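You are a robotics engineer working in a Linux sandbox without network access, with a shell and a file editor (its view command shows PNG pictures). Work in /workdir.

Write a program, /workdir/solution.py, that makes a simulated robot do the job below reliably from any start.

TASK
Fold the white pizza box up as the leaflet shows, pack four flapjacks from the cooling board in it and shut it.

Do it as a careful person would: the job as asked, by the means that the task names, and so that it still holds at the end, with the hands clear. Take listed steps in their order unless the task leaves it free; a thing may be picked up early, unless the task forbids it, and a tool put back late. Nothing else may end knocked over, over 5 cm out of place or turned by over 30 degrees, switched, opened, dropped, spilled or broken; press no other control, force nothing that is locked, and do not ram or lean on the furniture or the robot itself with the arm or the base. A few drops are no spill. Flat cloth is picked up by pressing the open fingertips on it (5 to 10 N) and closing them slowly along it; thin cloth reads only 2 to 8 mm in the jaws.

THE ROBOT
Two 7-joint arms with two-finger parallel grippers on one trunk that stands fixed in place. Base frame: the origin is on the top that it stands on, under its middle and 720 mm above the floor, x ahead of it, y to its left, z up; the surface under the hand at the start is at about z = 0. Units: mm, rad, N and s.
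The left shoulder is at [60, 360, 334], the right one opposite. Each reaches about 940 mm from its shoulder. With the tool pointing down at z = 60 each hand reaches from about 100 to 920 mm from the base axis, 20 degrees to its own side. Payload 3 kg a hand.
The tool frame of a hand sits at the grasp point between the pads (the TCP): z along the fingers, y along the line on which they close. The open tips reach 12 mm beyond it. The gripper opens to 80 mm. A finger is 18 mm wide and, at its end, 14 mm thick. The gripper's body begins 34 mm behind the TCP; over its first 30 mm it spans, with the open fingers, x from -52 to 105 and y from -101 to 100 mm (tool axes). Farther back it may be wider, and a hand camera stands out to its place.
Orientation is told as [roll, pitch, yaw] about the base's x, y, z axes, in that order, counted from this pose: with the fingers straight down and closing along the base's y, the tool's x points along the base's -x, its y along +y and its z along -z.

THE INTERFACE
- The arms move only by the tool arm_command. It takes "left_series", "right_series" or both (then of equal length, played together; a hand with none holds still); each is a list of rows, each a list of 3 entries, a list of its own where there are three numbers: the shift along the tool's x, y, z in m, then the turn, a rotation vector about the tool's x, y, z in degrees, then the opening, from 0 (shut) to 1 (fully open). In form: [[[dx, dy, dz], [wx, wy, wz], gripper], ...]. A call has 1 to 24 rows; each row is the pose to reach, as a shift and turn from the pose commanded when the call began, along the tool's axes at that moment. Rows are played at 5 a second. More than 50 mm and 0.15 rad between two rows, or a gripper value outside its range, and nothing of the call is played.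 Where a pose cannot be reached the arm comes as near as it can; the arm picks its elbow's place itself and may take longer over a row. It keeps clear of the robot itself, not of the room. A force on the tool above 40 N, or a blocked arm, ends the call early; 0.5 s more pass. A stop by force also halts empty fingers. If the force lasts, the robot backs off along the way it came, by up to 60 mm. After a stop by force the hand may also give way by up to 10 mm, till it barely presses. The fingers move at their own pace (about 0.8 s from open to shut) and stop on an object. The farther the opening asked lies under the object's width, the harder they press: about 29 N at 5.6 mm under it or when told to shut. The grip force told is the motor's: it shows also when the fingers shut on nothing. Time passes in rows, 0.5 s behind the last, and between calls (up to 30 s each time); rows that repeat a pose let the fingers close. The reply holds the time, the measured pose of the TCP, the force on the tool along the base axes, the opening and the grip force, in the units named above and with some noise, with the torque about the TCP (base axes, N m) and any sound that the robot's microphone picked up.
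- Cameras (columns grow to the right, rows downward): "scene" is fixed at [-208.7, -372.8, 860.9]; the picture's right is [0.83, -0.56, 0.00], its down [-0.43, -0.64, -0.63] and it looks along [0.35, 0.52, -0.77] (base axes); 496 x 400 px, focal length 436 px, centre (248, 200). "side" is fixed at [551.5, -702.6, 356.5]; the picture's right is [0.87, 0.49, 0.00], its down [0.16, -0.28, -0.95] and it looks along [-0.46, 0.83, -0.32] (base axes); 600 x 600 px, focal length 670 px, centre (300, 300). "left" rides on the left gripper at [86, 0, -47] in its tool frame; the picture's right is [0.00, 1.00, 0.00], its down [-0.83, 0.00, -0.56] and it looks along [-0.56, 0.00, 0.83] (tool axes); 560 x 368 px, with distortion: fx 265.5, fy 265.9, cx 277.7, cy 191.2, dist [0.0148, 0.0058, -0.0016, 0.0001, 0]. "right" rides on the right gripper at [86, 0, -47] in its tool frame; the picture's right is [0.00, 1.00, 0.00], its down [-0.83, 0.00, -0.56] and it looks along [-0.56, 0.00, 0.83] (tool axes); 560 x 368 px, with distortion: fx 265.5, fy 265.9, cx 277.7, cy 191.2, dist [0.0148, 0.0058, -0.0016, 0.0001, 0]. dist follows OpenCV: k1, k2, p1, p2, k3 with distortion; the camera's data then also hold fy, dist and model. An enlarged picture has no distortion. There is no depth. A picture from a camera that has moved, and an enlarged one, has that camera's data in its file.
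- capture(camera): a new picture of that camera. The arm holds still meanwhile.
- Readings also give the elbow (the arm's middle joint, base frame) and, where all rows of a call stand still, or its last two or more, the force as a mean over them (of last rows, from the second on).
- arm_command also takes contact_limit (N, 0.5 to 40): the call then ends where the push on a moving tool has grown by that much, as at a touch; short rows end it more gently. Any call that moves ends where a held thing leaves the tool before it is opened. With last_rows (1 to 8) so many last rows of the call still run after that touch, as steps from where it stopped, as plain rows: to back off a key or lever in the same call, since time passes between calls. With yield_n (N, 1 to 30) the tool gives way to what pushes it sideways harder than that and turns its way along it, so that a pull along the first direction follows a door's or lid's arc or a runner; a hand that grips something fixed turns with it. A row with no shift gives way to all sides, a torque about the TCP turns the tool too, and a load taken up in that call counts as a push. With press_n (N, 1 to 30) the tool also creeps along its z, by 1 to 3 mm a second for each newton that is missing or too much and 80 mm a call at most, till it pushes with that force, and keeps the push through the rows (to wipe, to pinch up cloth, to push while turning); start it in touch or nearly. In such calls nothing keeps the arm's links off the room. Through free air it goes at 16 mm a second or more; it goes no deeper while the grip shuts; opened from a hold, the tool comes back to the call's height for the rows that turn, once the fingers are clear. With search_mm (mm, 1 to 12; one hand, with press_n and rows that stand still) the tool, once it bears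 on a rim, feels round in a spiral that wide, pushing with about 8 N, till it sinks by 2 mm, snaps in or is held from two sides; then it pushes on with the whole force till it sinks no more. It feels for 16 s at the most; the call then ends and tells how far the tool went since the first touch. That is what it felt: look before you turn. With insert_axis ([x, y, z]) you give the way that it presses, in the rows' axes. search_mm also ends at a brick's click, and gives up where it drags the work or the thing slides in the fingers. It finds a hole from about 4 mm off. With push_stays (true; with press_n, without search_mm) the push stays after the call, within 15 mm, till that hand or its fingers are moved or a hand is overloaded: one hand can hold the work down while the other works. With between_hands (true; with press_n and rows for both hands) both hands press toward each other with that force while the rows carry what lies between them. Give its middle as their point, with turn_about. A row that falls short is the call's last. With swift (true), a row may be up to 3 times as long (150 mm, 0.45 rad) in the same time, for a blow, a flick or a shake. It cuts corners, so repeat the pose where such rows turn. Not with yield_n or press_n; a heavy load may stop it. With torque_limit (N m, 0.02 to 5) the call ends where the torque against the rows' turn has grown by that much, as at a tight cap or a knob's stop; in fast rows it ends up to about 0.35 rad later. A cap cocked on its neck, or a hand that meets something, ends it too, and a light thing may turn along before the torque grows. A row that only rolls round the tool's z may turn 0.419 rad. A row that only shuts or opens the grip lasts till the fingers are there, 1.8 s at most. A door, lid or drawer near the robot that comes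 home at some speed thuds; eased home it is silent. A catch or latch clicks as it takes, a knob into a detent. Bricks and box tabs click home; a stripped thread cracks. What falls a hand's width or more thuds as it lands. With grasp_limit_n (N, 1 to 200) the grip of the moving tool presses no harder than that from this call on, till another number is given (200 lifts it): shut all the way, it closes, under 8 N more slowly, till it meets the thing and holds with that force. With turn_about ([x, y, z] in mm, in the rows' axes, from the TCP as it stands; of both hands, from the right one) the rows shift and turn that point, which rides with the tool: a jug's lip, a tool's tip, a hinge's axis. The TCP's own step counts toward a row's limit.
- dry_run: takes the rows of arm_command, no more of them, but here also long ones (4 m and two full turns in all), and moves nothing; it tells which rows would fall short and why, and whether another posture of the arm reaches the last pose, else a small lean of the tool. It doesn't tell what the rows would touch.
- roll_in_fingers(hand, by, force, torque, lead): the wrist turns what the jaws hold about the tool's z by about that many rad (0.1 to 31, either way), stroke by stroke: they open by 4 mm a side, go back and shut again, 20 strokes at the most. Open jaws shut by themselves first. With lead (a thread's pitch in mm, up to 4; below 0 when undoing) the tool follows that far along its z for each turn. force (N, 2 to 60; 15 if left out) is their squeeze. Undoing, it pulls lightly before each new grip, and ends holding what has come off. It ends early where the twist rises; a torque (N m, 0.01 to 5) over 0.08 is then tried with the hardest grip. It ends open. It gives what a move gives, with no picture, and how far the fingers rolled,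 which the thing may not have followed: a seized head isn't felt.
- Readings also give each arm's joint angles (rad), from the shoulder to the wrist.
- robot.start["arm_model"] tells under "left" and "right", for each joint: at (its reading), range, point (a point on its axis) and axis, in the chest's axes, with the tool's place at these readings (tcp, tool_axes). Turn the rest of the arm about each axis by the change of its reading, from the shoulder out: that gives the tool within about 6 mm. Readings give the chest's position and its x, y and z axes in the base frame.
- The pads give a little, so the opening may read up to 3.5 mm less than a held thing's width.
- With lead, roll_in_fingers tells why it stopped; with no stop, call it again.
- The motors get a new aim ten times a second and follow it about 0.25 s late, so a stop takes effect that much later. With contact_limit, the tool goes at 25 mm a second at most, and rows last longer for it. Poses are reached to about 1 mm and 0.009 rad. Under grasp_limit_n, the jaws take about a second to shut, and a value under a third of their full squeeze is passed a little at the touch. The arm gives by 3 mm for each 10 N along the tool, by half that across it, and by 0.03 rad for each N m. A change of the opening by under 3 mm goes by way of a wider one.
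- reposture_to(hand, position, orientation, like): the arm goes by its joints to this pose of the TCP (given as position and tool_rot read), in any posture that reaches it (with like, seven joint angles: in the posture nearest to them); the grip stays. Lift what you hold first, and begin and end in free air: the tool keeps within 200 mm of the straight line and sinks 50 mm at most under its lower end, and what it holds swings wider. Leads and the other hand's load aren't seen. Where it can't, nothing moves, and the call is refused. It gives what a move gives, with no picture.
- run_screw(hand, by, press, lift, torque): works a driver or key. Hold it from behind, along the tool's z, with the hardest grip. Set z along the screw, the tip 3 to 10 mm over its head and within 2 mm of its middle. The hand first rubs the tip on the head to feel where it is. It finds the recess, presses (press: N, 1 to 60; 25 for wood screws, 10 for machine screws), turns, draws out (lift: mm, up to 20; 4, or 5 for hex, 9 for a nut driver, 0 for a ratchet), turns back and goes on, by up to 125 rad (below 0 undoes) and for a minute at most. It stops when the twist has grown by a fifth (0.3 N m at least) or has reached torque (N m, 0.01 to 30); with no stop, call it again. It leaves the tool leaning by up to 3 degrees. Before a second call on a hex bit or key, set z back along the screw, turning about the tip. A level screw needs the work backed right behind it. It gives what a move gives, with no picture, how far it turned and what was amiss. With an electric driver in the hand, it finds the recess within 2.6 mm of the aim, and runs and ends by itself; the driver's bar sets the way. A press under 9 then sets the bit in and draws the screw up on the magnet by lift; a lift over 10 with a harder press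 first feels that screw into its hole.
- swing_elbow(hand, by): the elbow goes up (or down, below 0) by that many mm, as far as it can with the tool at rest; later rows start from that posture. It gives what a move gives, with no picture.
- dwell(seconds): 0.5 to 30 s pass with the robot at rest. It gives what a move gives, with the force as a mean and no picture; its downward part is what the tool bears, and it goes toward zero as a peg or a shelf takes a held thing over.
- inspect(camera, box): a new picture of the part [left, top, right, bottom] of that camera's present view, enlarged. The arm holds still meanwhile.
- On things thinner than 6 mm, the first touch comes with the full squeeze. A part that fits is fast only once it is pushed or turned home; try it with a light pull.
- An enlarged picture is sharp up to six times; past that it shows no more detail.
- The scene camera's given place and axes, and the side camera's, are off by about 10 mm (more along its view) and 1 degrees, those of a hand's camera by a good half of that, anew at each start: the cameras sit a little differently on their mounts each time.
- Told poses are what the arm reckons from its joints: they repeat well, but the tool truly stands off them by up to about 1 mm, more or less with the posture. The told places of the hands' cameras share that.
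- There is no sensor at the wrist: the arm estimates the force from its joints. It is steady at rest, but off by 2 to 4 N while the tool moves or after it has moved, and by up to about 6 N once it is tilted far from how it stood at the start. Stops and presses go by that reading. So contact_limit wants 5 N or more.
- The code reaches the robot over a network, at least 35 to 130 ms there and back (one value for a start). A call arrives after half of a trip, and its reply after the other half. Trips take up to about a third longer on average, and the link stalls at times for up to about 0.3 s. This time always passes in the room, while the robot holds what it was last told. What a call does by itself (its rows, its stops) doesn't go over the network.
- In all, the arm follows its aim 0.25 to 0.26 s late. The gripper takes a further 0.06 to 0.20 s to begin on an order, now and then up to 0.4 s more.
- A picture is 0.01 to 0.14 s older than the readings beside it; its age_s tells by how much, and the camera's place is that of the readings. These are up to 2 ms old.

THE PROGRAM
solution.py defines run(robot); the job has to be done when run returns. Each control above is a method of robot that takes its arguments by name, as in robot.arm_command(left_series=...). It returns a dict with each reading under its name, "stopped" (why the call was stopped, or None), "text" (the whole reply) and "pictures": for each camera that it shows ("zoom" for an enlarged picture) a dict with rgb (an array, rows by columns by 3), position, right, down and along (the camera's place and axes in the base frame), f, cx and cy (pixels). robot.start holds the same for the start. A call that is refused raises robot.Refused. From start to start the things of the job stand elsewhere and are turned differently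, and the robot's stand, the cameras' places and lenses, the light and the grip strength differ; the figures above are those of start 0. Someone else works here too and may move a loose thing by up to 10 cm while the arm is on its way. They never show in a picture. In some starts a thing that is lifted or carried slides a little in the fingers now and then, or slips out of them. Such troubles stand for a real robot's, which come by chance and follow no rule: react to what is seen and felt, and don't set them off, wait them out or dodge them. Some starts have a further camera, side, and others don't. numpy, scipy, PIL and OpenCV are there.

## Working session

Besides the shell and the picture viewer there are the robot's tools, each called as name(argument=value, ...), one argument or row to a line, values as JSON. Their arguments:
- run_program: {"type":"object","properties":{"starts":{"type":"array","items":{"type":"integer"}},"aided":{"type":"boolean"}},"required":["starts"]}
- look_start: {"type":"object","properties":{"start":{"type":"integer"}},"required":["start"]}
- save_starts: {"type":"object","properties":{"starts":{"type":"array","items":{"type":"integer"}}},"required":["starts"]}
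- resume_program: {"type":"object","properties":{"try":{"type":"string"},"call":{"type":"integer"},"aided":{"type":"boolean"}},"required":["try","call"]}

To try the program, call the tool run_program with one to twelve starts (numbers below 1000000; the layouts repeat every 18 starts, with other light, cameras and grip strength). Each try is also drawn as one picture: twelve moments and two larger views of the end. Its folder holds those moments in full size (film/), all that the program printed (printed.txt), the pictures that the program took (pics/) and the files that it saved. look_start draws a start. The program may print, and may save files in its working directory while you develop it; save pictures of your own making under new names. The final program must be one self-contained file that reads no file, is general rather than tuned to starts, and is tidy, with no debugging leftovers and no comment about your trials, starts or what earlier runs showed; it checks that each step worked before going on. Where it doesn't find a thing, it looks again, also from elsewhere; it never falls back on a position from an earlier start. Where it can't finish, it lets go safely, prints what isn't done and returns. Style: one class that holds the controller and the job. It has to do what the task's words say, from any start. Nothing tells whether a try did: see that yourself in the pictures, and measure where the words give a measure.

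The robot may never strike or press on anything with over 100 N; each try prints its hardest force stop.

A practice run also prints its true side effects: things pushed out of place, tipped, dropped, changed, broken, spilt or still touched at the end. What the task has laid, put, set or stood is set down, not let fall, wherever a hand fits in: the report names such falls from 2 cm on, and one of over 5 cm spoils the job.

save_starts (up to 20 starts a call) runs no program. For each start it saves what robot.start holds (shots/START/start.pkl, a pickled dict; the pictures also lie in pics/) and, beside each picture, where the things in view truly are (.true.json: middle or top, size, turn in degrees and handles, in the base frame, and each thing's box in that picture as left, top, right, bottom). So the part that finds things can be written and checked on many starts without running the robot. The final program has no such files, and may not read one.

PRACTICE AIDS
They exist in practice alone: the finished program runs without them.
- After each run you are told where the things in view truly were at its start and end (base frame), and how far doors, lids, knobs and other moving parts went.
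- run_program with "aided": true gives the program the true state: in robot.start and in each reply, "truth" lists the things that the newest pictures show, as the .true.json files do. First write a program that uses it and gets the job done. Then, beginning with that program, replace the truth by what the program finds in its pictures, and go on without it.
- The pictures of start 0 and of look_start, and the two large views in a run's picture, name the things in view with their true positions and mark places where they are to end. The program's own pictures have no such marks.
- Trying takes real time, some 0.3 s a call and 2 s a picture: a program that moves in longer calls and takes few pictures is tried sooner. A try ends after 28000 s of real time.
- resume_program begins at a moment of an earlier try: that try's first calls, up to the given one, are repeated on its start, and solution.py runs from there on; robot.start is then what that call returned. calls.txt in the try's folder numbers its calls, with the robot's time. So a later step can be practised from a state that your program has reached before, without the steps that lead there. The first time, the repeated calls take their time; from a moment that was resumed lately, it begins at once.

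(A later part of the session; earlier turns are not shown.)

```bash
cd /workdir/dev/parts; wc -l *.py; cat 10_head.py 20_motion.py
```

```text
   99 10_head.py
  163 15_see.py
  147 20_motion.py
   83 30_look.py
  182 40_fold.py
  125 45_lid.py
   84 50_pack.py
   99 55_shut.py
  196 60_job.py
 1178 total
"""Fold a pizza box from its blank, pack four flapjacks in it and shut it.

Box frame: the origin is on the table under the middle of the box's floor,
u points to the lid, v to the left and z up. Lengths are in mm, angles in degrees.
"""
import re

import cv2
import numpy as np
from scipy.ndimage import correlate1d, map_coordinates
from scipy.optimize import least_squares
from scipy.spatial.transform import Rotation

OTHER = {"left": "right", "right": "left"}
SIDE = {"left": 1, "right": -1}
DOWN = np.diag([-1.0, 1.0, -1.0])

# A fingertip: half its width, its thickness, and its reach beyond the TCP.
TIP_X, TIP_Y, TIP_Z = 8.8, 13.3, 12.0

# The card.
CARD = 3.0
WALL = 38.0
SIDE_V = 76.0
END_U = 81.5
EAR_U = 78.5
BACK = 38.5
LID = 153.0
WING_V = 72.0
TUCK = 29.0

# Angles of the back wall and the lid: as they spring back, while the wings are folded, and for packing.
LID_UP = (45.0, 11.0)
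LID_BACK = (50.0, 19.0)
LID_OPEN = (22.0, 12.0)

# A flapjack, the cooling board's height, and how high above its foot a flapjack is gripped.
CAKE = (52.0, 46.0, 21.0)
BOARD = 8.0
GRIP_Z = 17.0

# In the base frame: where both arms reach all round the blank, and where the left hand waits and parks.
WORK_PLACE = (320.0, -112.0)
LEFT_WAITS = (250.0, 130.0, 260.0)
LEFT_PARKS = (500.0, 620.0, 400.0)


class Trouble(Exception):
    """A step could not be done."""


def vec(*values):
    return np.array(values, float)


def cos(angle):
    return np.cos(np.radians(angle))


def sin(angle):
    return np.sin(np.radians(angle))


def rot(axis, angle):
    return Rotation.from_euler(axis, angle, degrees=True).as_matrix()


def tool(yaw, lean=0.0, roll=0.0):
    """Axes of a hand that points down; it leans toward its camera, which is at -u for yaw 0."""
    return rot("z", yaw) @ rot("y", -lean) @ rot("x", roll) @ DOWN


def lid_point(wall, lid, height, depth=0.0):
    """A point `height` up the lid and `depth` inside it, for these angles of the back wall and the lid."""
    return vec(END_U + BACK * cos(wall) + height * cos(wall + lid) - depth * sin(wall + lid), 0,
               CARD / 2 + BACK * sin(wall) + height * sin(wall + lid) + depth * cos(wall + lid))


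POSTURE = {
    "left side": (1.0, 0.2, 0.0, 2.7, 0.0, 0.2, -0.6),
    "right side": (-0.5, 0.3, 0.6, 2.8, -1.4, 0.2, -0.2),
    "right holds side": (-0.1, 0.3, 0.4, 2.6, -2.2, -0.2, 0.8),
    "left holds side": (0.6, 0.4, 0.4, 2.5, 0.1, 0.1, -0.8),
    "left holds front": (1.7, 0.4, -0.4, 2.4, -0.1, 0.3, 1.4),
    "right ears": (-1.1, 0.8, 1.2, 2.6, -1.3, 0.8, -1.9),
    "right holds back": (-0.7, 0.8, 1.1, 2.4, -1.0, 0.8, -1.9),
    "left parks": (1.8, 0.2, -2.35, 2.1, 0.15, 1.2, -0.65),
    "right packs": (0.0, 0.5, 1.0, 2.4, -1.0, 0.6, 0.2),
    "left returns": (0.0, -0.2, -0.5, 2.1, -0.1, 1.2, -0.5),
    "right clicks": (0.0, 0.1, 0.4, 2.8, -2.4, -0.2, 1.3),
    "right turns": (-0.5, 0.5, 0.8, 2.6, -1.3, 0.4, -0.5),
    "right wings": (-1.3, 0.6, 1.7, 2.4, -0.7, 1.0, -0.8),
    "right shuts": (-1.2, 0.5, 1.4, 2.4, -0.6, 0.6, -0.8),
    "left shuts": (0.6, 0.4, 0.1, 2.0, -0.2, 0.6, -0.2),
    "right looks": (-0.8, 0.2, 1.65, 2.5, -0.5, 1.05, -0.35),
    "left rolls": (1.3, 0.3, 0.0, 2.5, 0.0, 0.4, -0.2),
}


class PizzaBoxJob:
    def __init__(self, robot):
        self.robot = robot
        self.now = robot.start
        self.aim = {hand: self.pose(hand) for hand in SIDE}
        self.jaw = {hand: min(80.0, self.now[hand + "_grip_width"]) for hand in SIDE}
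        self.rows = {hand: [] for hand in SIDE}
        self.way_out = {}
        self.again = False
        self.mount = np.zeros(6)
        self.picture = None
        self.table = 0.0
        self.shape = {}
        self.clicks = 0
        self.packed = []
        self.set_box(*WORK_PLACE, 0.0)

    # ---- moving ----

    def set_box(self, x, y, yaw):
        self.origin, self.yaw, self.axes = vec(x, y, 0), yaw, rot("z", yaw)

    def pose(self, hand):
        turn = Rotation.from_euler("xyz", self.now[hand + "_tool_rot"]).as_matrix()
        return vec(*self.now[hand + "_position"]), turn @ DOWN

    def place(self, hand):
        """The measured TCP in the box frame."""
        return self.axes.T @ (self.pose(hand)[0] - self.origin)

    def force(self, hand):
        """The force on the tool in the box frame."""
        return self.axes.T @ vec(*self.now.get(hand + "_mean force", self.now[hand + "_ft_force"]))

    def width(self, hand):
        return self.now[hand + "_grip_width"]

    def last_row(self, hand):
        return self.rows[hand][-1] if self.rows[hand] else (*self.aim[hand], self.jaw[hand])

    def to_base(self, hand, point=None, axes=None, jaw=None, speed=200.0, rest=0):
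        """Queue a straight move to a pose in the base frame, and `rest` rows of standing there."""
        start, start_axes, start_jaw = self.last_row(hand)
        shift = np.zeros(3) if point is None else vec(*point) - start
        turn = np.zeros(3) if axes is None else Rotation.from_matrix(start_axes.T @ axes).as_rotvec()
        opening = 0.0 if jaw is None else jaw - start_jaw
        count = max(1, int(np.ceil(max(np.linalg.norm(shift) * 5 / speed, np.linalg.norm(turn) / 0.145))))
        for row in range(1, count + rest + 1):
            part = min(1.0, row / count)
            self.rows[hand].append((start + part * shift, start_axes @ Rotation.from_rotvec(part * turn).as_matrix(),
                                    start_jaw + part * opening))

    def to(self, hand, point=None, axes=None, **how):
        """Queue a straight move to a pose in the box frame."""
        self.to_base(hand, None if point is None else self.origin + self.axes @ vec(*point),
                     None if axes is None else self.axes @ axes, **how)

    def by(self, hand, shift, **how):
        """Queue a shift along the box's axes."""
        self.to_base(hand, self.last_row(hand)[0] + self.axes @ vec(*shift), **how)

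    def series(self, hand, rows):
        start, start_axes = self.aim[hand]
        return [[(start_axes.T @ (point - start) / 1000).tolist(),
                 Rotation.from_matrix(start_axes.T @ axes).as_rotvec(degrees=True).tolist(),
                 float(np.clip(jaw / 80, 0, 1))] for point, axes, jaw in rows]

    def play(self, may_stop=False, **options):
        """Play the queued rows of both hands; tell whether they ran to their end."""
        count = max(map(len, self.rows.values()))
        queued = {hand: rows + rows[-1:] * (count - len(rows)) for hand, rows in self.rows.items() if rows}
        self.rows = {hand: [] for hand in SIDE}
        done = 0
        while done < count:
            parts = {hand: rows[done:done + 24] for hand, rows in queued.items()}
            self.now = self.robot.arm_command(
                **{hand + "_series": self.series(hand, part) for hand, part in parts.items()}, **options)
            self.clicks += "".join(re.findall("heard:.*", self.now["text"])).count("click")
            stop = self.now["stopped"] or ("out of reach" in self.now["text"] and "out of reach")
            for hand, part in parts.items():
                self.aim[hand] = self.pose(hand) if stop or "press_n" in options else part[-1][:2]
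                self.jaw[hand] = part[-1][2]
            if stop and may_stop and "passed its limit" not in self.now["text"]:
                return False
            parted = re.search(r"row (\d+) .*held thing left", self.now["text"])
            if parted:
                # Card that parts from one finger while it is being folded is no reason to stop.
                done += int(parted.group(1))
                for hand, rows in queued.items():
                    self.to_base(hand, *rows[done - 1])
                    self.rows[hand] += rows[done:]
                return self.play(**options)
            if stop:
                raise Trouble(f"the {' and '.join(parts)} hand was held up: {stop}")
            done += 24
        return True

    def settle(self, hand, tries=2):
        """Play the queued rows, which end in free air, and take out what error is left."""
        point, axes, _ = self.last_row(hand)
        self.play()
        for _ in range(tries):
            at, at_axes = self.pose(hand)
            if np.abs(at - point).max() < 0.4 and Rotation.from_matrix(at_axes.T @ axes).magnitude() < 0.01:
                break
            self.aim[hand] = at, at_axes
            self.to_base(hand, point, axes, rest=1)
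            self.play()

    def posture(self, hand, point, axes, name):
        self.posture_base(hand, self.origin + self.axes @ vec(*point), self.axes @ axes, name)

    def posture_base(self, hand, point, axes, name):
        """Play the queued rows, then go by the joints to a pose, in the named posture of the arm."""
        self.play()
        point = vec(*point)
        self.now = self.robot.reposture_to(hand=hand, position=point.tolist(), like=list(POSTURE[f"{hand} {name}"]),
                                           orientation=Rotation.from_matrix(axes @ DOWN).as_euler("xyz").tolist())
        self.aim[hand] = self.pose(hand) if self.now["stopped"] else (point, axes)
        if self.now["stopped"]:
            raise Trouble(f"the {hand} arm was held up: {self.now['stopped']}")

    def touch(self, hand, shift, speed=4.0, limit=5.0):
        """Feel along `shift`; give the place of the TCP at the touch, or None."""
        start, axes = self.aim[hand]
        self.by(hand, shift, speed=speed)
        if self.play(may_stop=True, contact_limit=limit):
            return None
        way = self.axes @ vec(*shift) / np.linalg.norm(shift)
        self.aim[hand] = start + way * ((self.pose(hand)[0] - start) @ way), axes
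        return self.place(hand)


    def wait(self, seconds):
        self.play()
        self.now = self.robot.dwell(seconds=seconds)

    def pinch(self, hand, what, least, most, **options):
        """Shut the jaws, and make sure that they hold something of that width."""
        self.play()
        self.to(hand, jaw=0)
        self.play(**options)
        self.check_grip(hand, what, least, most)

    def check_grip(self, hand, what, least, most):
        if not least <= self.width(hand) <= most:
            raise Trouble(f"the {hand} hand doesn't hold {what}: its jaws read {self.width(hand)} mm")
```

```bash
cd /workdir/dev/parts; cat 15_see.py 30_look.py
```

```text
# The left half of each panel: what it hangs on, a point and the axis of its crease, and its outline when flat.
PANELS = {
    "floor": (None, (0, 0), (0, 0), ((-80, 0), (80, 0), (80, 74.5), (-80, 74.5))),
    "side": ("floor", (0, SIDE_V), (1, 0), ((-79, 74.5), (79, 74.5), (79, 114), (-79, 114))),
    "back ear": ("side", (EAR_U, 0), (0, -1), ((78, 79), (123.2, 79), (123.2, 102), (104, 112), (78, 112))),
    "front ear": ("side", (-EAR_U, 0), (0, 1), ((-78, 79), (-127, 79), (-127, 102), (-107.6, 112), (-78, 112))),
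    "front": ("floor", (-END_U, 0), (0, 1), ((-80, 0), (-120.5, 0), (-120.5, 77.5), (-80, 77.5))),
    "top": ("front", (-119.5, 0), (0, 1), ((-119, 0), (-126, 0), (-126, 73.5), (-119, 73.5))),
    "inner": ("top", (-125.5, 0), (0, 1), ((-125, 0), (-162, 0), (-162, 25), (-165, 27), (-165, 56), (-162, 58),
                                          (-162, 70.4), (-125, 73.2))),
    "back": ("floor", (END_U, 0), (0, -1), ((80, 0), (120.5, 0), (120.5, 76), (80, 76))),
    "lid": ("back", (END_U + BACK, 0), (0, -1), ((119, 0), (272, 0), (272, 72), (119, 72))),
    "wing": ("lid", (0, WING_V), (1, 0), ((125, 71), (132, 85), (145.5, 95), (160, 101.3), (253.6, 101.3),
                                          (265.6, 71))),
    "flap": ("lid", (271.5, 0), (0, -1), ((271, 0), (301.2, 0), (301.2, 55), (271, 67))),
}


def box_model(shape):
    """Both faces of each panel; `shape` gives a crease one angle, or one for the left and one for the right."""
    sheets = []
    for half, sign in enumerate((1, -1)):
        for name, panel in PANELS.items():
            faces = np.array([[(*corner, z) for corner in panel[3]] for z in (0.0, CARD)])
            while name:
                parent, point, axis, _ = PANELS[name]
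                turn = Rotation.from_rotvec(vec(*axis, 0) * np.resize(shape.get(name, 0), 2)[half], degrees=True)
                faces = (faces - vec(*point, CARD / 2)) @ turn.as_matrix().T + vec(*point, CARD / 2)
                name = parent
            sheets.append(faces * (1, sign, 1))
    # The angles of an open lid are known only roughly, so its outline isn't relied on.
    return {"sheets": sheets, "warm": -1, "level": CARD, "end": EAR_U if 0 < shape.get("back", 0) < 80 else np.inf}


def cake_model(foot):
    """The faces of a flapjack that stands at this height."""
    low = vec((-1, -1, 0), (1, -1, 0), (1, 1, 0), (-1, 1, 0)) * CAKE / 2 + (0, 0, foot)
    high = low + (0, 0, CAKE[2])
    walls = [(low[i - 1], low[i], high[i], high[i - 1]) for i in range(4)]
    return {"sheets": vec(high, *walls)[:, None], "warm": 1, "level": foot + CAKE[2], "end": np.inf}


def camera(picture, mount, place=(0.0, 0.0, 0.0)):
    """Place and axes of a picture's camera in the frame (x, y, yaw), put right by the error of its mount."""
    axes = np.column_stack([picture[key] for key in ("right", "down", "along")])
    back = rot("z", -place[2])
    return (back @ (picture["position"] + axes @ mount[:3] - vec(*place[:2], 0)),
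            back @ axes @ Rotation.from_rotvec(mount[3:], degrees=True).as_matrix())


def project(picture, eye, axes, points):
    """Columns and rows at which a camera with that place and those axes shows the points."""
    x, y, z = np.moveaxis((points - eye) @ axes, -1, 0)
    x, y = x / np.maximum(z, 1), y / np.maximum(z, 1)
    k1, k2, p1, p2, k3 = picture.get("dist", np.zeros(5))
    r = x * x + y * y
    x, y = x * k + 2 * p1 * x * y + p2 * (r + 2 * x * x), y * k + p1 * (r + 2 * y * y) + 2 * p2 * x * y
    return np.stack([picture["cx"] + picture["f"] * x, picture["cy"] + picture.get("fy", picture["f"]) * y], -1)


def sample(image, pixels):
    """An image's values at these columns and rows; NaN outside it."""
    return map_coordinates(image, [pixels[..., 1] - 0.5, pixels[..., 0] - 0.5], order=1, cval=np.nan)


def warmth(picture):
    """How much redder than blue each pixel is: low on card, high on wood, in light and shade. NaN at the fingers."""
    rgb = cv2.GaussianBlur(np.asarray(picture["rgb"], np.float32), (0, 0), 0.6) + 8
    warm = np.log(rgb[..., 0] / rgb[..., 2])
    rows, columns = np.indices(warm.shape)
    warm[(rows > picture["cy"] + 0.3 * picture["f"]) & (abs(columns - picture["cx"]) > 0.33 * picture["f"])] = np.nan
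    return warm


def outline(picture, eye, axes, model):
    """Points of a model that lie on its outline in a picture, and the outline's outward normals there."""
    mask = np.zeros(picture["warm"].shape, np.uint8)
    points, normals = [], []
    for faces in model["sheets"]:
        corners = faces[np.argmin(np.linalg.norm(faces[:, 0] - eye, axis=1))]
        ring = np.concatenate([np.linspace(a, b, int(np.linalg.norm(b - a) / 4) + 2)[:-1]
                               for a, b in zip(corners, np.roll(corners, -1, 0))])
        pixels = np.clip(project(picture, eye, axes, ring), -4000, 4000)
        cv2.fillPoly(mask, [np.round(8 * pixels - 4).astype(np.int32)], 1, shift=3)
        along = np.roll(pixels, -1, 0) - np.roll(pixels, 1, 0)
        sense = np.sign(cv2.contourArea(pixels.astype(np.float32), oriented=True))
        straight = np.linalg.norm(np.roll(ring, -1, 0) + np.roll(ring, 1, 0) - 2 * ring, axis=1) < 0.1
        points.append(ring[straight])
        normals.append((sense * along[:, ::-1] * (1, -1) / (np.linalg.norm(along, axis=1)[:, None] + 1e-9))[straight])
    points, normals = np.concatenate(points), np.concatenate(normals)
    mask = cv2.morphologyEx(mask, cv2.MORPH_CLOSE, np.ones((7, 7))) + 0 * picture["warm"]
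    across = project(picture, eye, axes, points) + np.multiply.outer((-4, 2, 5), normals)
    clear = (abs(sample(mask, across).T - (1, 0, 0)) < 0.3).all(1) & (points[:, 0] < model["end"])
    return points[clear], normals[clear]


def edges(image, pixels, normals, reach):
    """How far along each normal, within `reach` pixels, the image falls off most steeply; NaN where it hardly does."""
    steps = np.arange(-reach - 3, reach + 3.1, 0.5)
    profile = sample(image, pixels[:, None] + steps[:, None] * normals[:, None])
    kernel = np.arange(6, -7, -1) * np.exp(-np.arange(-6, 7) ** 2 / 18)
    fall = np.nan_to_num(correlate1d(profile, kernel / kernel[:6].sum())[:, 6:-6])
    peak, each = np.argmax(fall[:, 1:-1], 1) + 1, np.arange(len(fall))
    before, best, after = (fall[each, peak + step] for step in (-1, 0, 1))
    offset = steps[6:-6][peak] + 0.25 * (before - after) / np.minimum(before - 2 * best + after, -1e-6)
    return np.where((best > 0.08) & (best >= np.maximum(before, after)), offset, np.nan)


def search(picture, mount, model, place, span, turn, count=1):
    """The likeliest places (x, y, yaw) of a model, within `span` and `turn` of `place`."""
    step, level = 3, model["level"]
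    eye, axes = camera(picture, mount, (*place[:2], 0))
    size, shifts = int(max(abs(faces).max() for faces in model["sheets"]) + 45) // step, int(span) // step
    ticks = step * np.arange(-size - shifts, size + shifts + 1.0)
    plan = sample(picture["warm"], project(picture, eye, axes, np.stack(np.meshgrid(ticks, ticks, level), -1)[:, :, 0]))
    low, high = np.nanpercentile(picture["warm"], (3, 85))
    plan = np.nan_to_num(model["warm"] * (plan - (low + high) / 2)).astype(np.float32)
    yaws, scores = place[2] + np.arange(-turn, turn + 1, 3), []
    for yaw in yaws:
        shadow = np.zeros((2 * size + 1,) * 2, np.float32)
        for faces in model["sheets"]:
            rays = faces[0] @ rot("z", yaw).T - eye
            corners = eye + rays * (level - eye[2]) / np.minimum(rays[:, 2:], -20)
            cv2.fillPoly(shadow, [np.round(corners[:, :2] / step + size).astype(np.int32)], 1)
        rim = shadow - cv2.erode(shadow, np.ones((11, 11)))
        band = cv2.dilate(shadow, np.ones((7, 7))) - shadow
        scores.append(cv2.matchTemplate(plan, rim / rim.sum() - band / band.sum(), cv2.TM_CCORR))
    scores, found = np.array(scores), []
    for _ in range(count):
        index, row, column = np.unravel_index(scores.argmax(), scores.shape)
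        found.append(vec(place[0] + step * (column - shifts), place[1] + step * (row - shifts), yaws[index]))
        scores[:, max(0, row - 11):row + 12, max(0, column - 11):column + 12] = -np.inf
    return found


def fit(pictures, mount, model, place, slack):
    """Lay a model's outline on the pictures' edges, letting the camera's mount give by about `slack` mm.

    Give the model's place, the mount's error, and the share of the outline that lies on an edge.
    """
    def view(picture, values):
        return camera(picture, mount + slack * values[4:] * (1, 1, 1, 0.1, 0.1, 0.1), values[:3])

    def misfit(values):
        errors = [((project(picture, *view(picture, values), points) - targets) * normals).sum(1) + values[3]
                  for picture, points, normals, targets in matches]
        return np.concatenate([(values[:3] - place) / 50, np.repeat(values[3:] / 2, 16), *errors])

    values = vec(*place, *np.zeros(7))
    for reach in (12, 6, 4, 4):
        matches, shares = [], []
        for picture in pictures:
            points, normals = outline(picture, *view(picture, values), model)
            pixels = project(picture, *view(picture, values), points)
            offsets = edges(model["warm"] * picture["warm"], pixels, normals, reach)
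            seen = np.isfinite(offsets)
            matches.append((picture, points[seen], normals[seen], (pixels + offsets[:, None] * normals)[seen]))
            shares += [(abs(offsets - values[3]) < 2.5) @ weights / (weights.sum() + 3) for weights in normals.T ** 2]
        values = least_squares(misfit, values, loss="cauchy", f_scale=reach / 4).x
    return values[:3], mount + slack * values[4:] * (1, 1, 1, 0.1, 0.1, 0.1), min(shares)



    # ---- looking ----

    def look(self):
        """Play the queued rows, then take a picture with the right hand's camera."""
        self.play()
        picture = self.robot.capture(camera="right")["pictures"]["right"]
        self.picture = {**picture, "warm": warmth(picture)}
        return self.picture

    def seen_at(self, image, points):
        """What an image made of the last picture shows at these points of the box frame."""
        view = camera(self.picture, self.mount, (*self.origin[:2], self.yaw))
        return sample(image, project(self.picture, *view, points))

    def bare(self, start, end):
        """Whether the last picture shows the table, and no card, along this line."""
        card, wood = np.nanpercentile(self.picture["warm"], (3, 85))
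        return np.mean(self.seen_at(self.picture["warm"], np.linspace(start, end, 30)) > 0.6 * card + 0.4 * wood) > 0.5

    def ear_is_in(self, end, sign):
        """Whether the last picture shows the dark cut edge of that ear across the end of the floor."""
        blue = np.log(np.asarray(self.picture["rgb"], np.float32)[..., 2] + 8)
        dark = cv2.dilate(cv2.morphologyEx(blue, cv2.MORPH_BLACKHAT, np.ones((11, 11))), np.ones((3, 3)))
        angles, reach = np.meshgrid(np.arange(20, 101, 4), np.arange(16, 45, 2))
        edge = np.dstack([end * (EAR_U + reach * cos(angles)), sign * (SIDE_V + 3 - reach * sin(angles)),
                          np.interp(reach, (27, 47), (38.5, 30))])
        darkness = np.percentile(np.nan_to_num(self.seen_at(dark, edge)), 30, axis=0)
        return darkness.max() > 0.15 and angles[0, darkness.argmax()] >= 64

    def find_blank(self):
        """Find the flat blank and, from three views of it, how the camera sits on its mount."""
        model = box_model({})
        self.to_base("right", (400, -125, 250), DOWN, jaw=80)
        for x, y, z in ((340, -80, 240), (330, -150, 320), (420, -40, 340)):
            self.to_base("right", (x, y, z), tool(80, -25))
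            pictures = [self.look()]
            place, = search(pictures[0], self.mount, model, (x - 110, y - 30, 0), 180, 45)
            place, mount, share = fit(pictures, self.mount, model, place, 6)
            if share > 0.6:
                break
        else:
            raise Trouble("the blank is not in sight")
        for point in ((170, 0, 200), (-60, 0, 75)):
            self.set_box(*place)
            self.to("right", point, tool(0, -35))
            pictures.append(self.look())
            place, mount, share = fit(pictures, mount, model, place, 6)
            if share < 0.45:
                raise Trouble("the blank is no longer where it was seen")
        self.mount = mount
        self.set_box(*place)

    def survey(self):
        """Take the hands clear, look down on the box, and set its frame by the picture."""
        if self.last_row("left")[0][1] < LEFT_WAITS[1] - 20:
            self.by("left", (0, 0, 50))
            self.to_base("left", LEFT_WAITS, tool(-45))
            self.play()
        if self.last_row("right")[0][2] < 150 and "lid" not in self.shape:
            self.by("right", (0, 0, 40))
            self.to("right", (90, -40, 150))
        model, axes = box_model(self.shape), tool(90, -20)
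        for point, span in (((10, 25, 205), 45), ((50, 50, 290), 150), ((-20, 10, 330), 150)):
            self.to("right", point, axes, jaw=80)
            self.posture("right", point, axes, "looks")
            place, = search(self.look(), self.mount, model, (*self.origin[:2], self.yaw), span, span / 4)
            place, _, share = fit([self.picture], self.mount, model, place, 0.5)
            if share > 0.45:
                self.set_box(*place)
                return
        raise Trouble("the box is not in sight")

    def find_cakes(self, foot, near, span, count):
        """The flapjacks at that height in the last picture, as (x, y, foot, turn), within `span` of `near`."""
        model, cakes = cake_model(foot), []
        for guess in search(self.picture, self.mount, model, (*near[:2], 0), span, 45, count):
            place, _, share = max((fit([self.picture], self.mount, model, guess + (0, 0, turn), 0.2)
                                   for turn in (0, 90)), key=lambda result: result[2])
            if share > 0.55:
                cakes.append(vec(*place[:2], foot, (place[2] + 45) % 90 - 45))
        return cakes
```

```bash
cd /workdir/dev/parts; cat 40_fold.py 45_lid.py
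```

```text
    # ---- folding ----

    def draw_blank(self):
        """Hook two fingertips into the floor's slots and draw the blank to the work place."""
        axes = tool(0, -35)
        edge = axes @ vec(-TIP_X, 0, TIP_Z)
        self.to("right", vec(-80, 0, CARD + 3) - edge, axes, speed=100)
        self.settle("right", 1)
        top = self.touch("right", (0, 0, -8))
        if top is None:
            raise Trouble("the fingers didn't meet the blank")
        self.table = top[2] + edge[2] - CARD
        self.by("right", (7, 0, -2.2), speed=8)
        self.by("right", (0, 0, -1.3), rest=1)
        self.set_box(*WORK_PLACE, 0.0)
        for v in (6, -6, 0):
            self.to("right", (-73 - edge[0], v, top[2] - 3.5), axes, speed=40, rest=1)
        self.play()
        self.by("right", (-3, 0, 10), speed=50)
        self.to("right", (30, 0, 120))
        self.play()

    def hold(self, hand, u, v, axes, posture, push=28.0):
        """Press the card to the table with two open fingertips, and keep pressing."""
        low = TIP_Z * -axes[2, 2] + TIP_X * abs(axes[2, 0]) + CARD
        self.to(hand, (u, v, 90), axes, jaw=64)
        self.posture(hand, (u, v, 80), axes, posture)
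        self.to(hand, (u, v, low + 3), speed=120, rest=1)
        self.to(hand, (u, v, low - 1), speed=5)
        self.play()
        self.to(hand, rest=4)
        self.play(press_n=push, push_stays=True)

    def let_go(self, hand, height=70.0):
        """End a press and lift the hand."""
        self.by(hand, (0, 0, height), rest=1)
        self.play()
        self.aim[hand] = self.pose(hand)

    def meets_edge(self, hand, out):
        """Play the queued push; tell whether the card's edge pushes back along `out`."""
        free = self.force(hand)
        self.play()
        return (self.force(hand) - free) @ vec(*out) > 6

    def fold_over(self, hand, u):
        """Lift the side next to that hand by its edge, and bend it so far over that it springs back to upright."""
        sign = SIDE[hand]

        def corner(reach, z, lean=0.0, **how):
            axes = tool(-90 * sign, lean)
            self.to(hand, vec(u, sign * (SIDE_V + reach), z + self.table) - axes @ vec(-TIP_X, 0, TIP_Z), axes, **how)

        corner(WALL + 6, 78, jaw=0)
        self.posture(hand, (u, sign * (SIDE_V + WALL + 6 + TIP_X), 80), tool(-90 * sign), "side")
        self.way_out[hand] = 0, (0, 12 * sign, 5)
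        corner(WALL + 5, 3, speed=100, rest=1)
        corner(WALL + 4, 0.7, speed=5)
        self.settle(hand, 1)
        corner(WALL - 6, 0.7, speed=12)
        if not self.meets_edge(hand, (0, sign, 0)) and not self.again:
            raise Trouble("the finger missed the side's edge")
        for angle in range(8, 57, 8):
            corner((WALL - 6) * cos(angle), 0.6 + (WALL - 5) * sin(angle))
        self.to(hand, rest=3)
        self.play()
        corner(WALL - 4, 0.8 * WALL, speed=60)
        corner(WALL + 4, 0.5 * WALL)
        corner(WALL + 4, 3, rest=1)
        corner(WALL - 4, 3, speed=15)
        self.play()
        for angle in range(20, 60, 10):
            corner(WALL * cos(angle) - 2, max(3, WALL * sin(angle) - 8.5))
        for angle in range(54, 159, 3):
            lean, arm = np.clip(angle - 60, 0, 10), WALL - 9
            if angle + lean < 90:
                corner(WALL * cos(angle) + 1.5 * sin(angle) - 10 * sin(lean), WALL * sin(angle) - 8.5, lean)
            else:
                corner(arm * cos(angle) + 1.5 * sin(angle), 1.5 + arm * sin(angle) - 1.5 * cos(angle), lean)
        self.wait(12)
        corner(-0.3 * WALL, WALL - 6, 10, speed=40)
        corner(4, WALL - 2, 10, speed=40)
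        corner(20, 50)
        self.play()

    def sweep_ear(self, hand, end, sign, most=150):
        """Sweep the ear at that end (+1 back, -1 front) and side inward, well past square."""
        axes, side = tool(90 + 90 * end), 87.0

        def finger(angle, z, gap=0.0, **how):
            along = vec(end * cos(angle), -sign * sin(angle), 0)
            normal = vec(end * sin(angle), sign * cos(angle), 0)
            jaw = np.interp(angle, (0, 60), (80, 50))
            height = np.interp(angle, (70, 110), (35, 19))
            hinge = vec(end * EAR_U, sign * (SIDE_V + height * cos(side)), z + TIP_Z)
            off = CARD / 2 + gap + TIP_X * abs(normal[0]) + TIP_Y / 2 * abs(normal[1])
            self.to(hand, hinge + 30 * along + off * normal - vec(0, sign * (jaw + TIP_Y) / 2, 0), axes,
                    jaw=jaw, **how)

        finger(-35, 50, gap=4, rest=1)
        finger(-35, 16, gap=4, speed=100, rest=1)
        for angle in np.linspace(-35, most, 21):
            finger(angle, np.interp(angle, (30, 120), (16, 23)))
        self.to(hand, rest=5)
        self.play()
        for angle in range(most - 15, 59, -15):
            finger(angle, np.interp(angle, (60, most), (17, 23)))
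        finger(55, 55, speed=100)
        self.play()

    def roll_front(self):
        """Crease the wall top, raise the front wall, roll the inner wall over it, and end with both in the jaws."""
        hand = "left"

        def back(u, z, v, jaw=0.0, **how):
            axes = tool(-90)
            self.to(hand, vec(u, v, z + self.table) - axes @ vec(0, jaw / 2 + TIP_Y, TIP_Z), axes, jaw=jaw, **how)

        back(-END_U - 55, 150, 70, speed=250)
        back(-END_U - 86, 60, 0)
        self.posture(hand, (-END_U - 86 - TIP_Y, 0, 60), tool(-90), "rolls")
        self.way_out[hand] = 0, (-10, 0, 5)
        back(-END_U - 85, 3, 0, speed=100, rest=1)
        back(-END_U - 84, 0.6, 0, speed=5)
        self.settle(hand, 1)
        back(-END_U - 74, 0.6, 0, speed=12)
        if not self.meets_edge(hand, (-1, 0, 0)):
            raise Trouble("the finger missed the inner wall's edge")
        hinge = self.place(hand)[0] + TIP_Y + 42
        for angle in range(0, 66, 5):
            arm = np.interp(angle, (0, 20), (37.5, 39.5))
            back(hinge - arm * cos(angle), 0.5 + (arm - 1) * sin(angle), 0)
        self.to(hand, rest=3)
        self.play()
        back(-END_U - 66, 42, 0, speed=40)
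        back(-END_U - 86, 34, 0, speed=60)
        back(-END_U - 86, 6, 0, rest=1)
        back(-END_U - 72, 6, 0, speed=25)
        self.play()
        for angle in range(15, 91, 5):
            back(-END_U - 73 * cos(angle), 75 * sin(angle) - 9, np.clip((angle - 60) * 1.5, 0, 44), np.clip((angle - 60) * 1.2, 0, 34))
        self.play()
        self.way_out[hand] = 80, (0, 0, 20)
        for angle in range(10, 91, 10):
            reach = np.interp(angle, (60, 90), (36, 44))
            back(-END_U + reach * sin(angle) - 1.5 * cos(angle), 39.5 + reach * cos(angle) + 1.5 * sin(angle), 44,
                 np.interp(angle, (30, 90), (34, 46)), speed=25)
        self.play()
        for part in ((10, 20), (30, 40), (50, 60)):
            for angle in part:
                reach = np.interp(angle, (0, 60), (25, 33))
                pad = -75.5 + reach * cos(angle) + 1.5 * sin(angle)
                back(pad + TIP_Y, 39.3 - reach * sin(angle) + 1.5 * cos(angle), 44,
                     pad - np.interp(angle, (0, 25, 55), (-97, -90, -83.5)), speed=15)
            self.play()
        back(-62 + TIP_Y, 12, 44, 21, speed=10)
        self.play()
        back(-72 + TIP_Y, 14, 44, 10, speed=8)
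        self.pinch(hand, "the rolled wall", 7, 12)

    def click_tabs(self):
        """Press on the rolled wall, which the left jaws guide, until its tabs click into the slots."""
        self.to("right", (100, -60, 110), tool(180), jaw=0)
        self.to("right", (90, -100, 110), tool(90, 12))
        self.posture("right", (60, -100, 110), tool(90, 12), "holds side")
        try:
            self.to("right", (-78, -100, 90))
            self.posture("right", (-78, -80, 80), tool(90, 12), "clicks")
            self.to("right", (-78, -64, 60))
            self.play()
            for push, jaw in ((20, 11), (26, 12), (28, 13), (24, 15)):
                self.to("right", rest=7)
                self.play(press_n=push, push_stays=True)
                self.to("left", jaw=jaw, rest=4)
                self.pinch("left", "the rolled wall", 7, 12)
                if self.clicks >= 2:
                    return
            raise Trouble("the tabs didn't click")
        finally:
            self.let_go("right", 60)
            self.to("right", (70, -110, 110))
            self.posture("right", (110, -90, 110), tool(100), "turns")
    def grip_front(self):
        """Take the rolled front wall in the left jaws, unless they have it."""
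        if self.place("left")[2] > 60:
            self.to("right", (60, -110, 230), tool(90))
            self.play()
            self.to("left", (-78, 44, 110), tool(-90), jaw=24)
            self.posture("left", (-78, 44, 90), tool(-90), "rolls")
            self.to("left", (-78, 44, 24), speed=80, rest=1)
        self.way_out["left"] = 24, (0, 0, 20)
        self.pinch("left", "the front wall", 7, 12)

    def slide_box(self, x, y, yaw=0.0):
        """Slide the box over the table by the left hand's grip on it."""
        point, axes = self.aim["left"]
        point, axes = self.axes.T @ (point - self.origin), self.axes.T @ axes
        self.set_box(x, y, yaw)
        self.to("left", point, axes, speed=50, rest=1)
        self.play()

    def square_up(self):
        """Bring a half folded box back to the work place if it has strayed."""
        if np.linalg.norm(self.origin[:2] - WORK_PLACE) < 9 and abs(self.yaw) < 3.5:
            return
        if "side" not in self.shape:
            self.lay_out()
            return
        self.to("right", (120, -70, 200), tool(90))
        self.play()
        self.to("left", (-8, SIDE_V + 2, 130), tool(0), jaw=40)
        self.posture("left", (-8, SIDE_V + 2, 110), tool(0), "holds front")
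        self.way_out["left"] = 40, (0, 0, 20)
        self.to("left", (-8, SIDE_V + 2, 34), speed=80, rest=1)
        self.pinch("left", "the side", 1, 5)
        self.slide_box(*WORK_PLACE)
        self.to("left", jaw=40, rest=3)
        self.survey()

    def raise_lid(self):
        """Tip the box so that a finger gets under the lid's wing, and swing the lid and the back wall up by it."""
        axes, foot = tool(90, 28), vec(-END_U, 0, 0)
        grip, grip_axes = self.aim["left"]
        grip, grip_axes = self.axes.T @ (grip - self.origin), self.axes.T @ grip_axes

        def corner(point, **how):
            self.to("right", vec(*point) - axes @ vec(-TIP_X, TIP_Y, TIP_Z), axes, **how)

        def tip_box(angle):
            self.to("left", foot + rot("y", -angle) @ (grip - foot), rot("y", -angle) @ grip_axes)

        def swing(total):
            corner(lid_point(0.6 * total, 0.4 * total, 108, -CARD / 2) + vec(0, -87, 0))

        self.way_out["right"] = 0, (0, -40, 0)
        corner((228, -125, 70), jaw=0)
        corner((228, -115, 14), speed=100)
        self.play()
        for angle in range(2, 13, 2):
            tip_box(angle)
        self.to("left", rest=2)
        self.play()
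        corner((228, -87, 14), speed=50)
        self.play()
        for angle in range(10, -1, -2):
            tip_box(angle)
        self.play()
        for total in range(15, 121, 5):
            self.origin = self.origin + 1.5 * self.axes[:, 0]
            tip_box(0)
            swing(total)
            if total % 25 == 0:
                self.play()
        self.wait(10)
        for total in range(110, 49, -10):
            swing(total)
        self.by("right", (0, -35, 0))
        self.play()
        self.shape.update(back=LID_UP[0], lid=LID_UP[1])

    def turn_wing(self, sign):
        """Pinch a wing of the standing lid from above and turn it in, while the lid leans back."""
        def pose(angle, lid=LID_BACK, above=0.0, **how):
            wing = rot("z", sign * angle)
            point = lid_point(*lid, 134) + vec(0, sign * WING_V, 0) + rot("y", 90 - sum(lid)) @ wing @ vec(0, sign * 23, 0)
            tilt = rot("y", 90 - sum(LID_BACK))
            self.to("right", point + above * tilt[:, 2], tilt @ wing @ tool(90, -sign * 14), **how)

        first = 25 if self.again else 0
        self.way_out["right"] = 40, (25, 0, 70)
        pose(first, LID_UP, 80, jaw=80)
        pose(first, LID_UP, speed=120)
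        pose(first, jaw=20, speed=100, rest=1)
        self.pinch("right", "the wing", 1, 5)
        for angle in range(first + 7, 98, 5):
            pose(angle)
        self.wait(10)
        self.check_grip("right", "the wing", 1, 5)
        for angle in range(90, 54, -5):
            pose(angle)
        self.to("right", jaw=10, rest=3)
        pose(55, above=80, speed=100)
        self.by("right", (10, 0, 30))
        self.play()

    def bend_flap(self):
        """Pinch the flap from above and bend it in, while the lid leans far back."""
        def pose(angle, lid, above=0.0, **how):
            point = lid_point(*lid, LID) + rot("y", 90 - sum(lid) - angle) @ vec(0, -20, 26)
            tilt = rot("y", min(90 - sum(lid) - angle, 90 - sum(LID_BACK)))
            self.to("right", point + above * tilt[:, 2], tilt @ tool(90), **how)

        self.way_out["right"] = 50, (0, 0, 70)
        pose(0, LID_UP, 50, jaw=80)
        pose(0, LID_UP, speed=120)
        pose(0, LID_BACK, jaw=20, speed=100, rest=2)
        self.pinch("right", "the flap", 1, 5)
        for angle in range(5, 106, 5):
            pose(angle, LID_BACK + min(1, angle / 80) * (vec(*LID_OPEN) - LID_BACK))
        self.wait(10)
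        self.check_grip("right", "the flap", 1, 5)
        for angle in range(100, 59, -5):
            pose(angle, LID_OPEN)
        self.to("right", jaw=30, rest=3)
        self.by("right", (0, 0, 80), speed=80)
        self.by("right", (-60, 0, 70))
        self.play()
```

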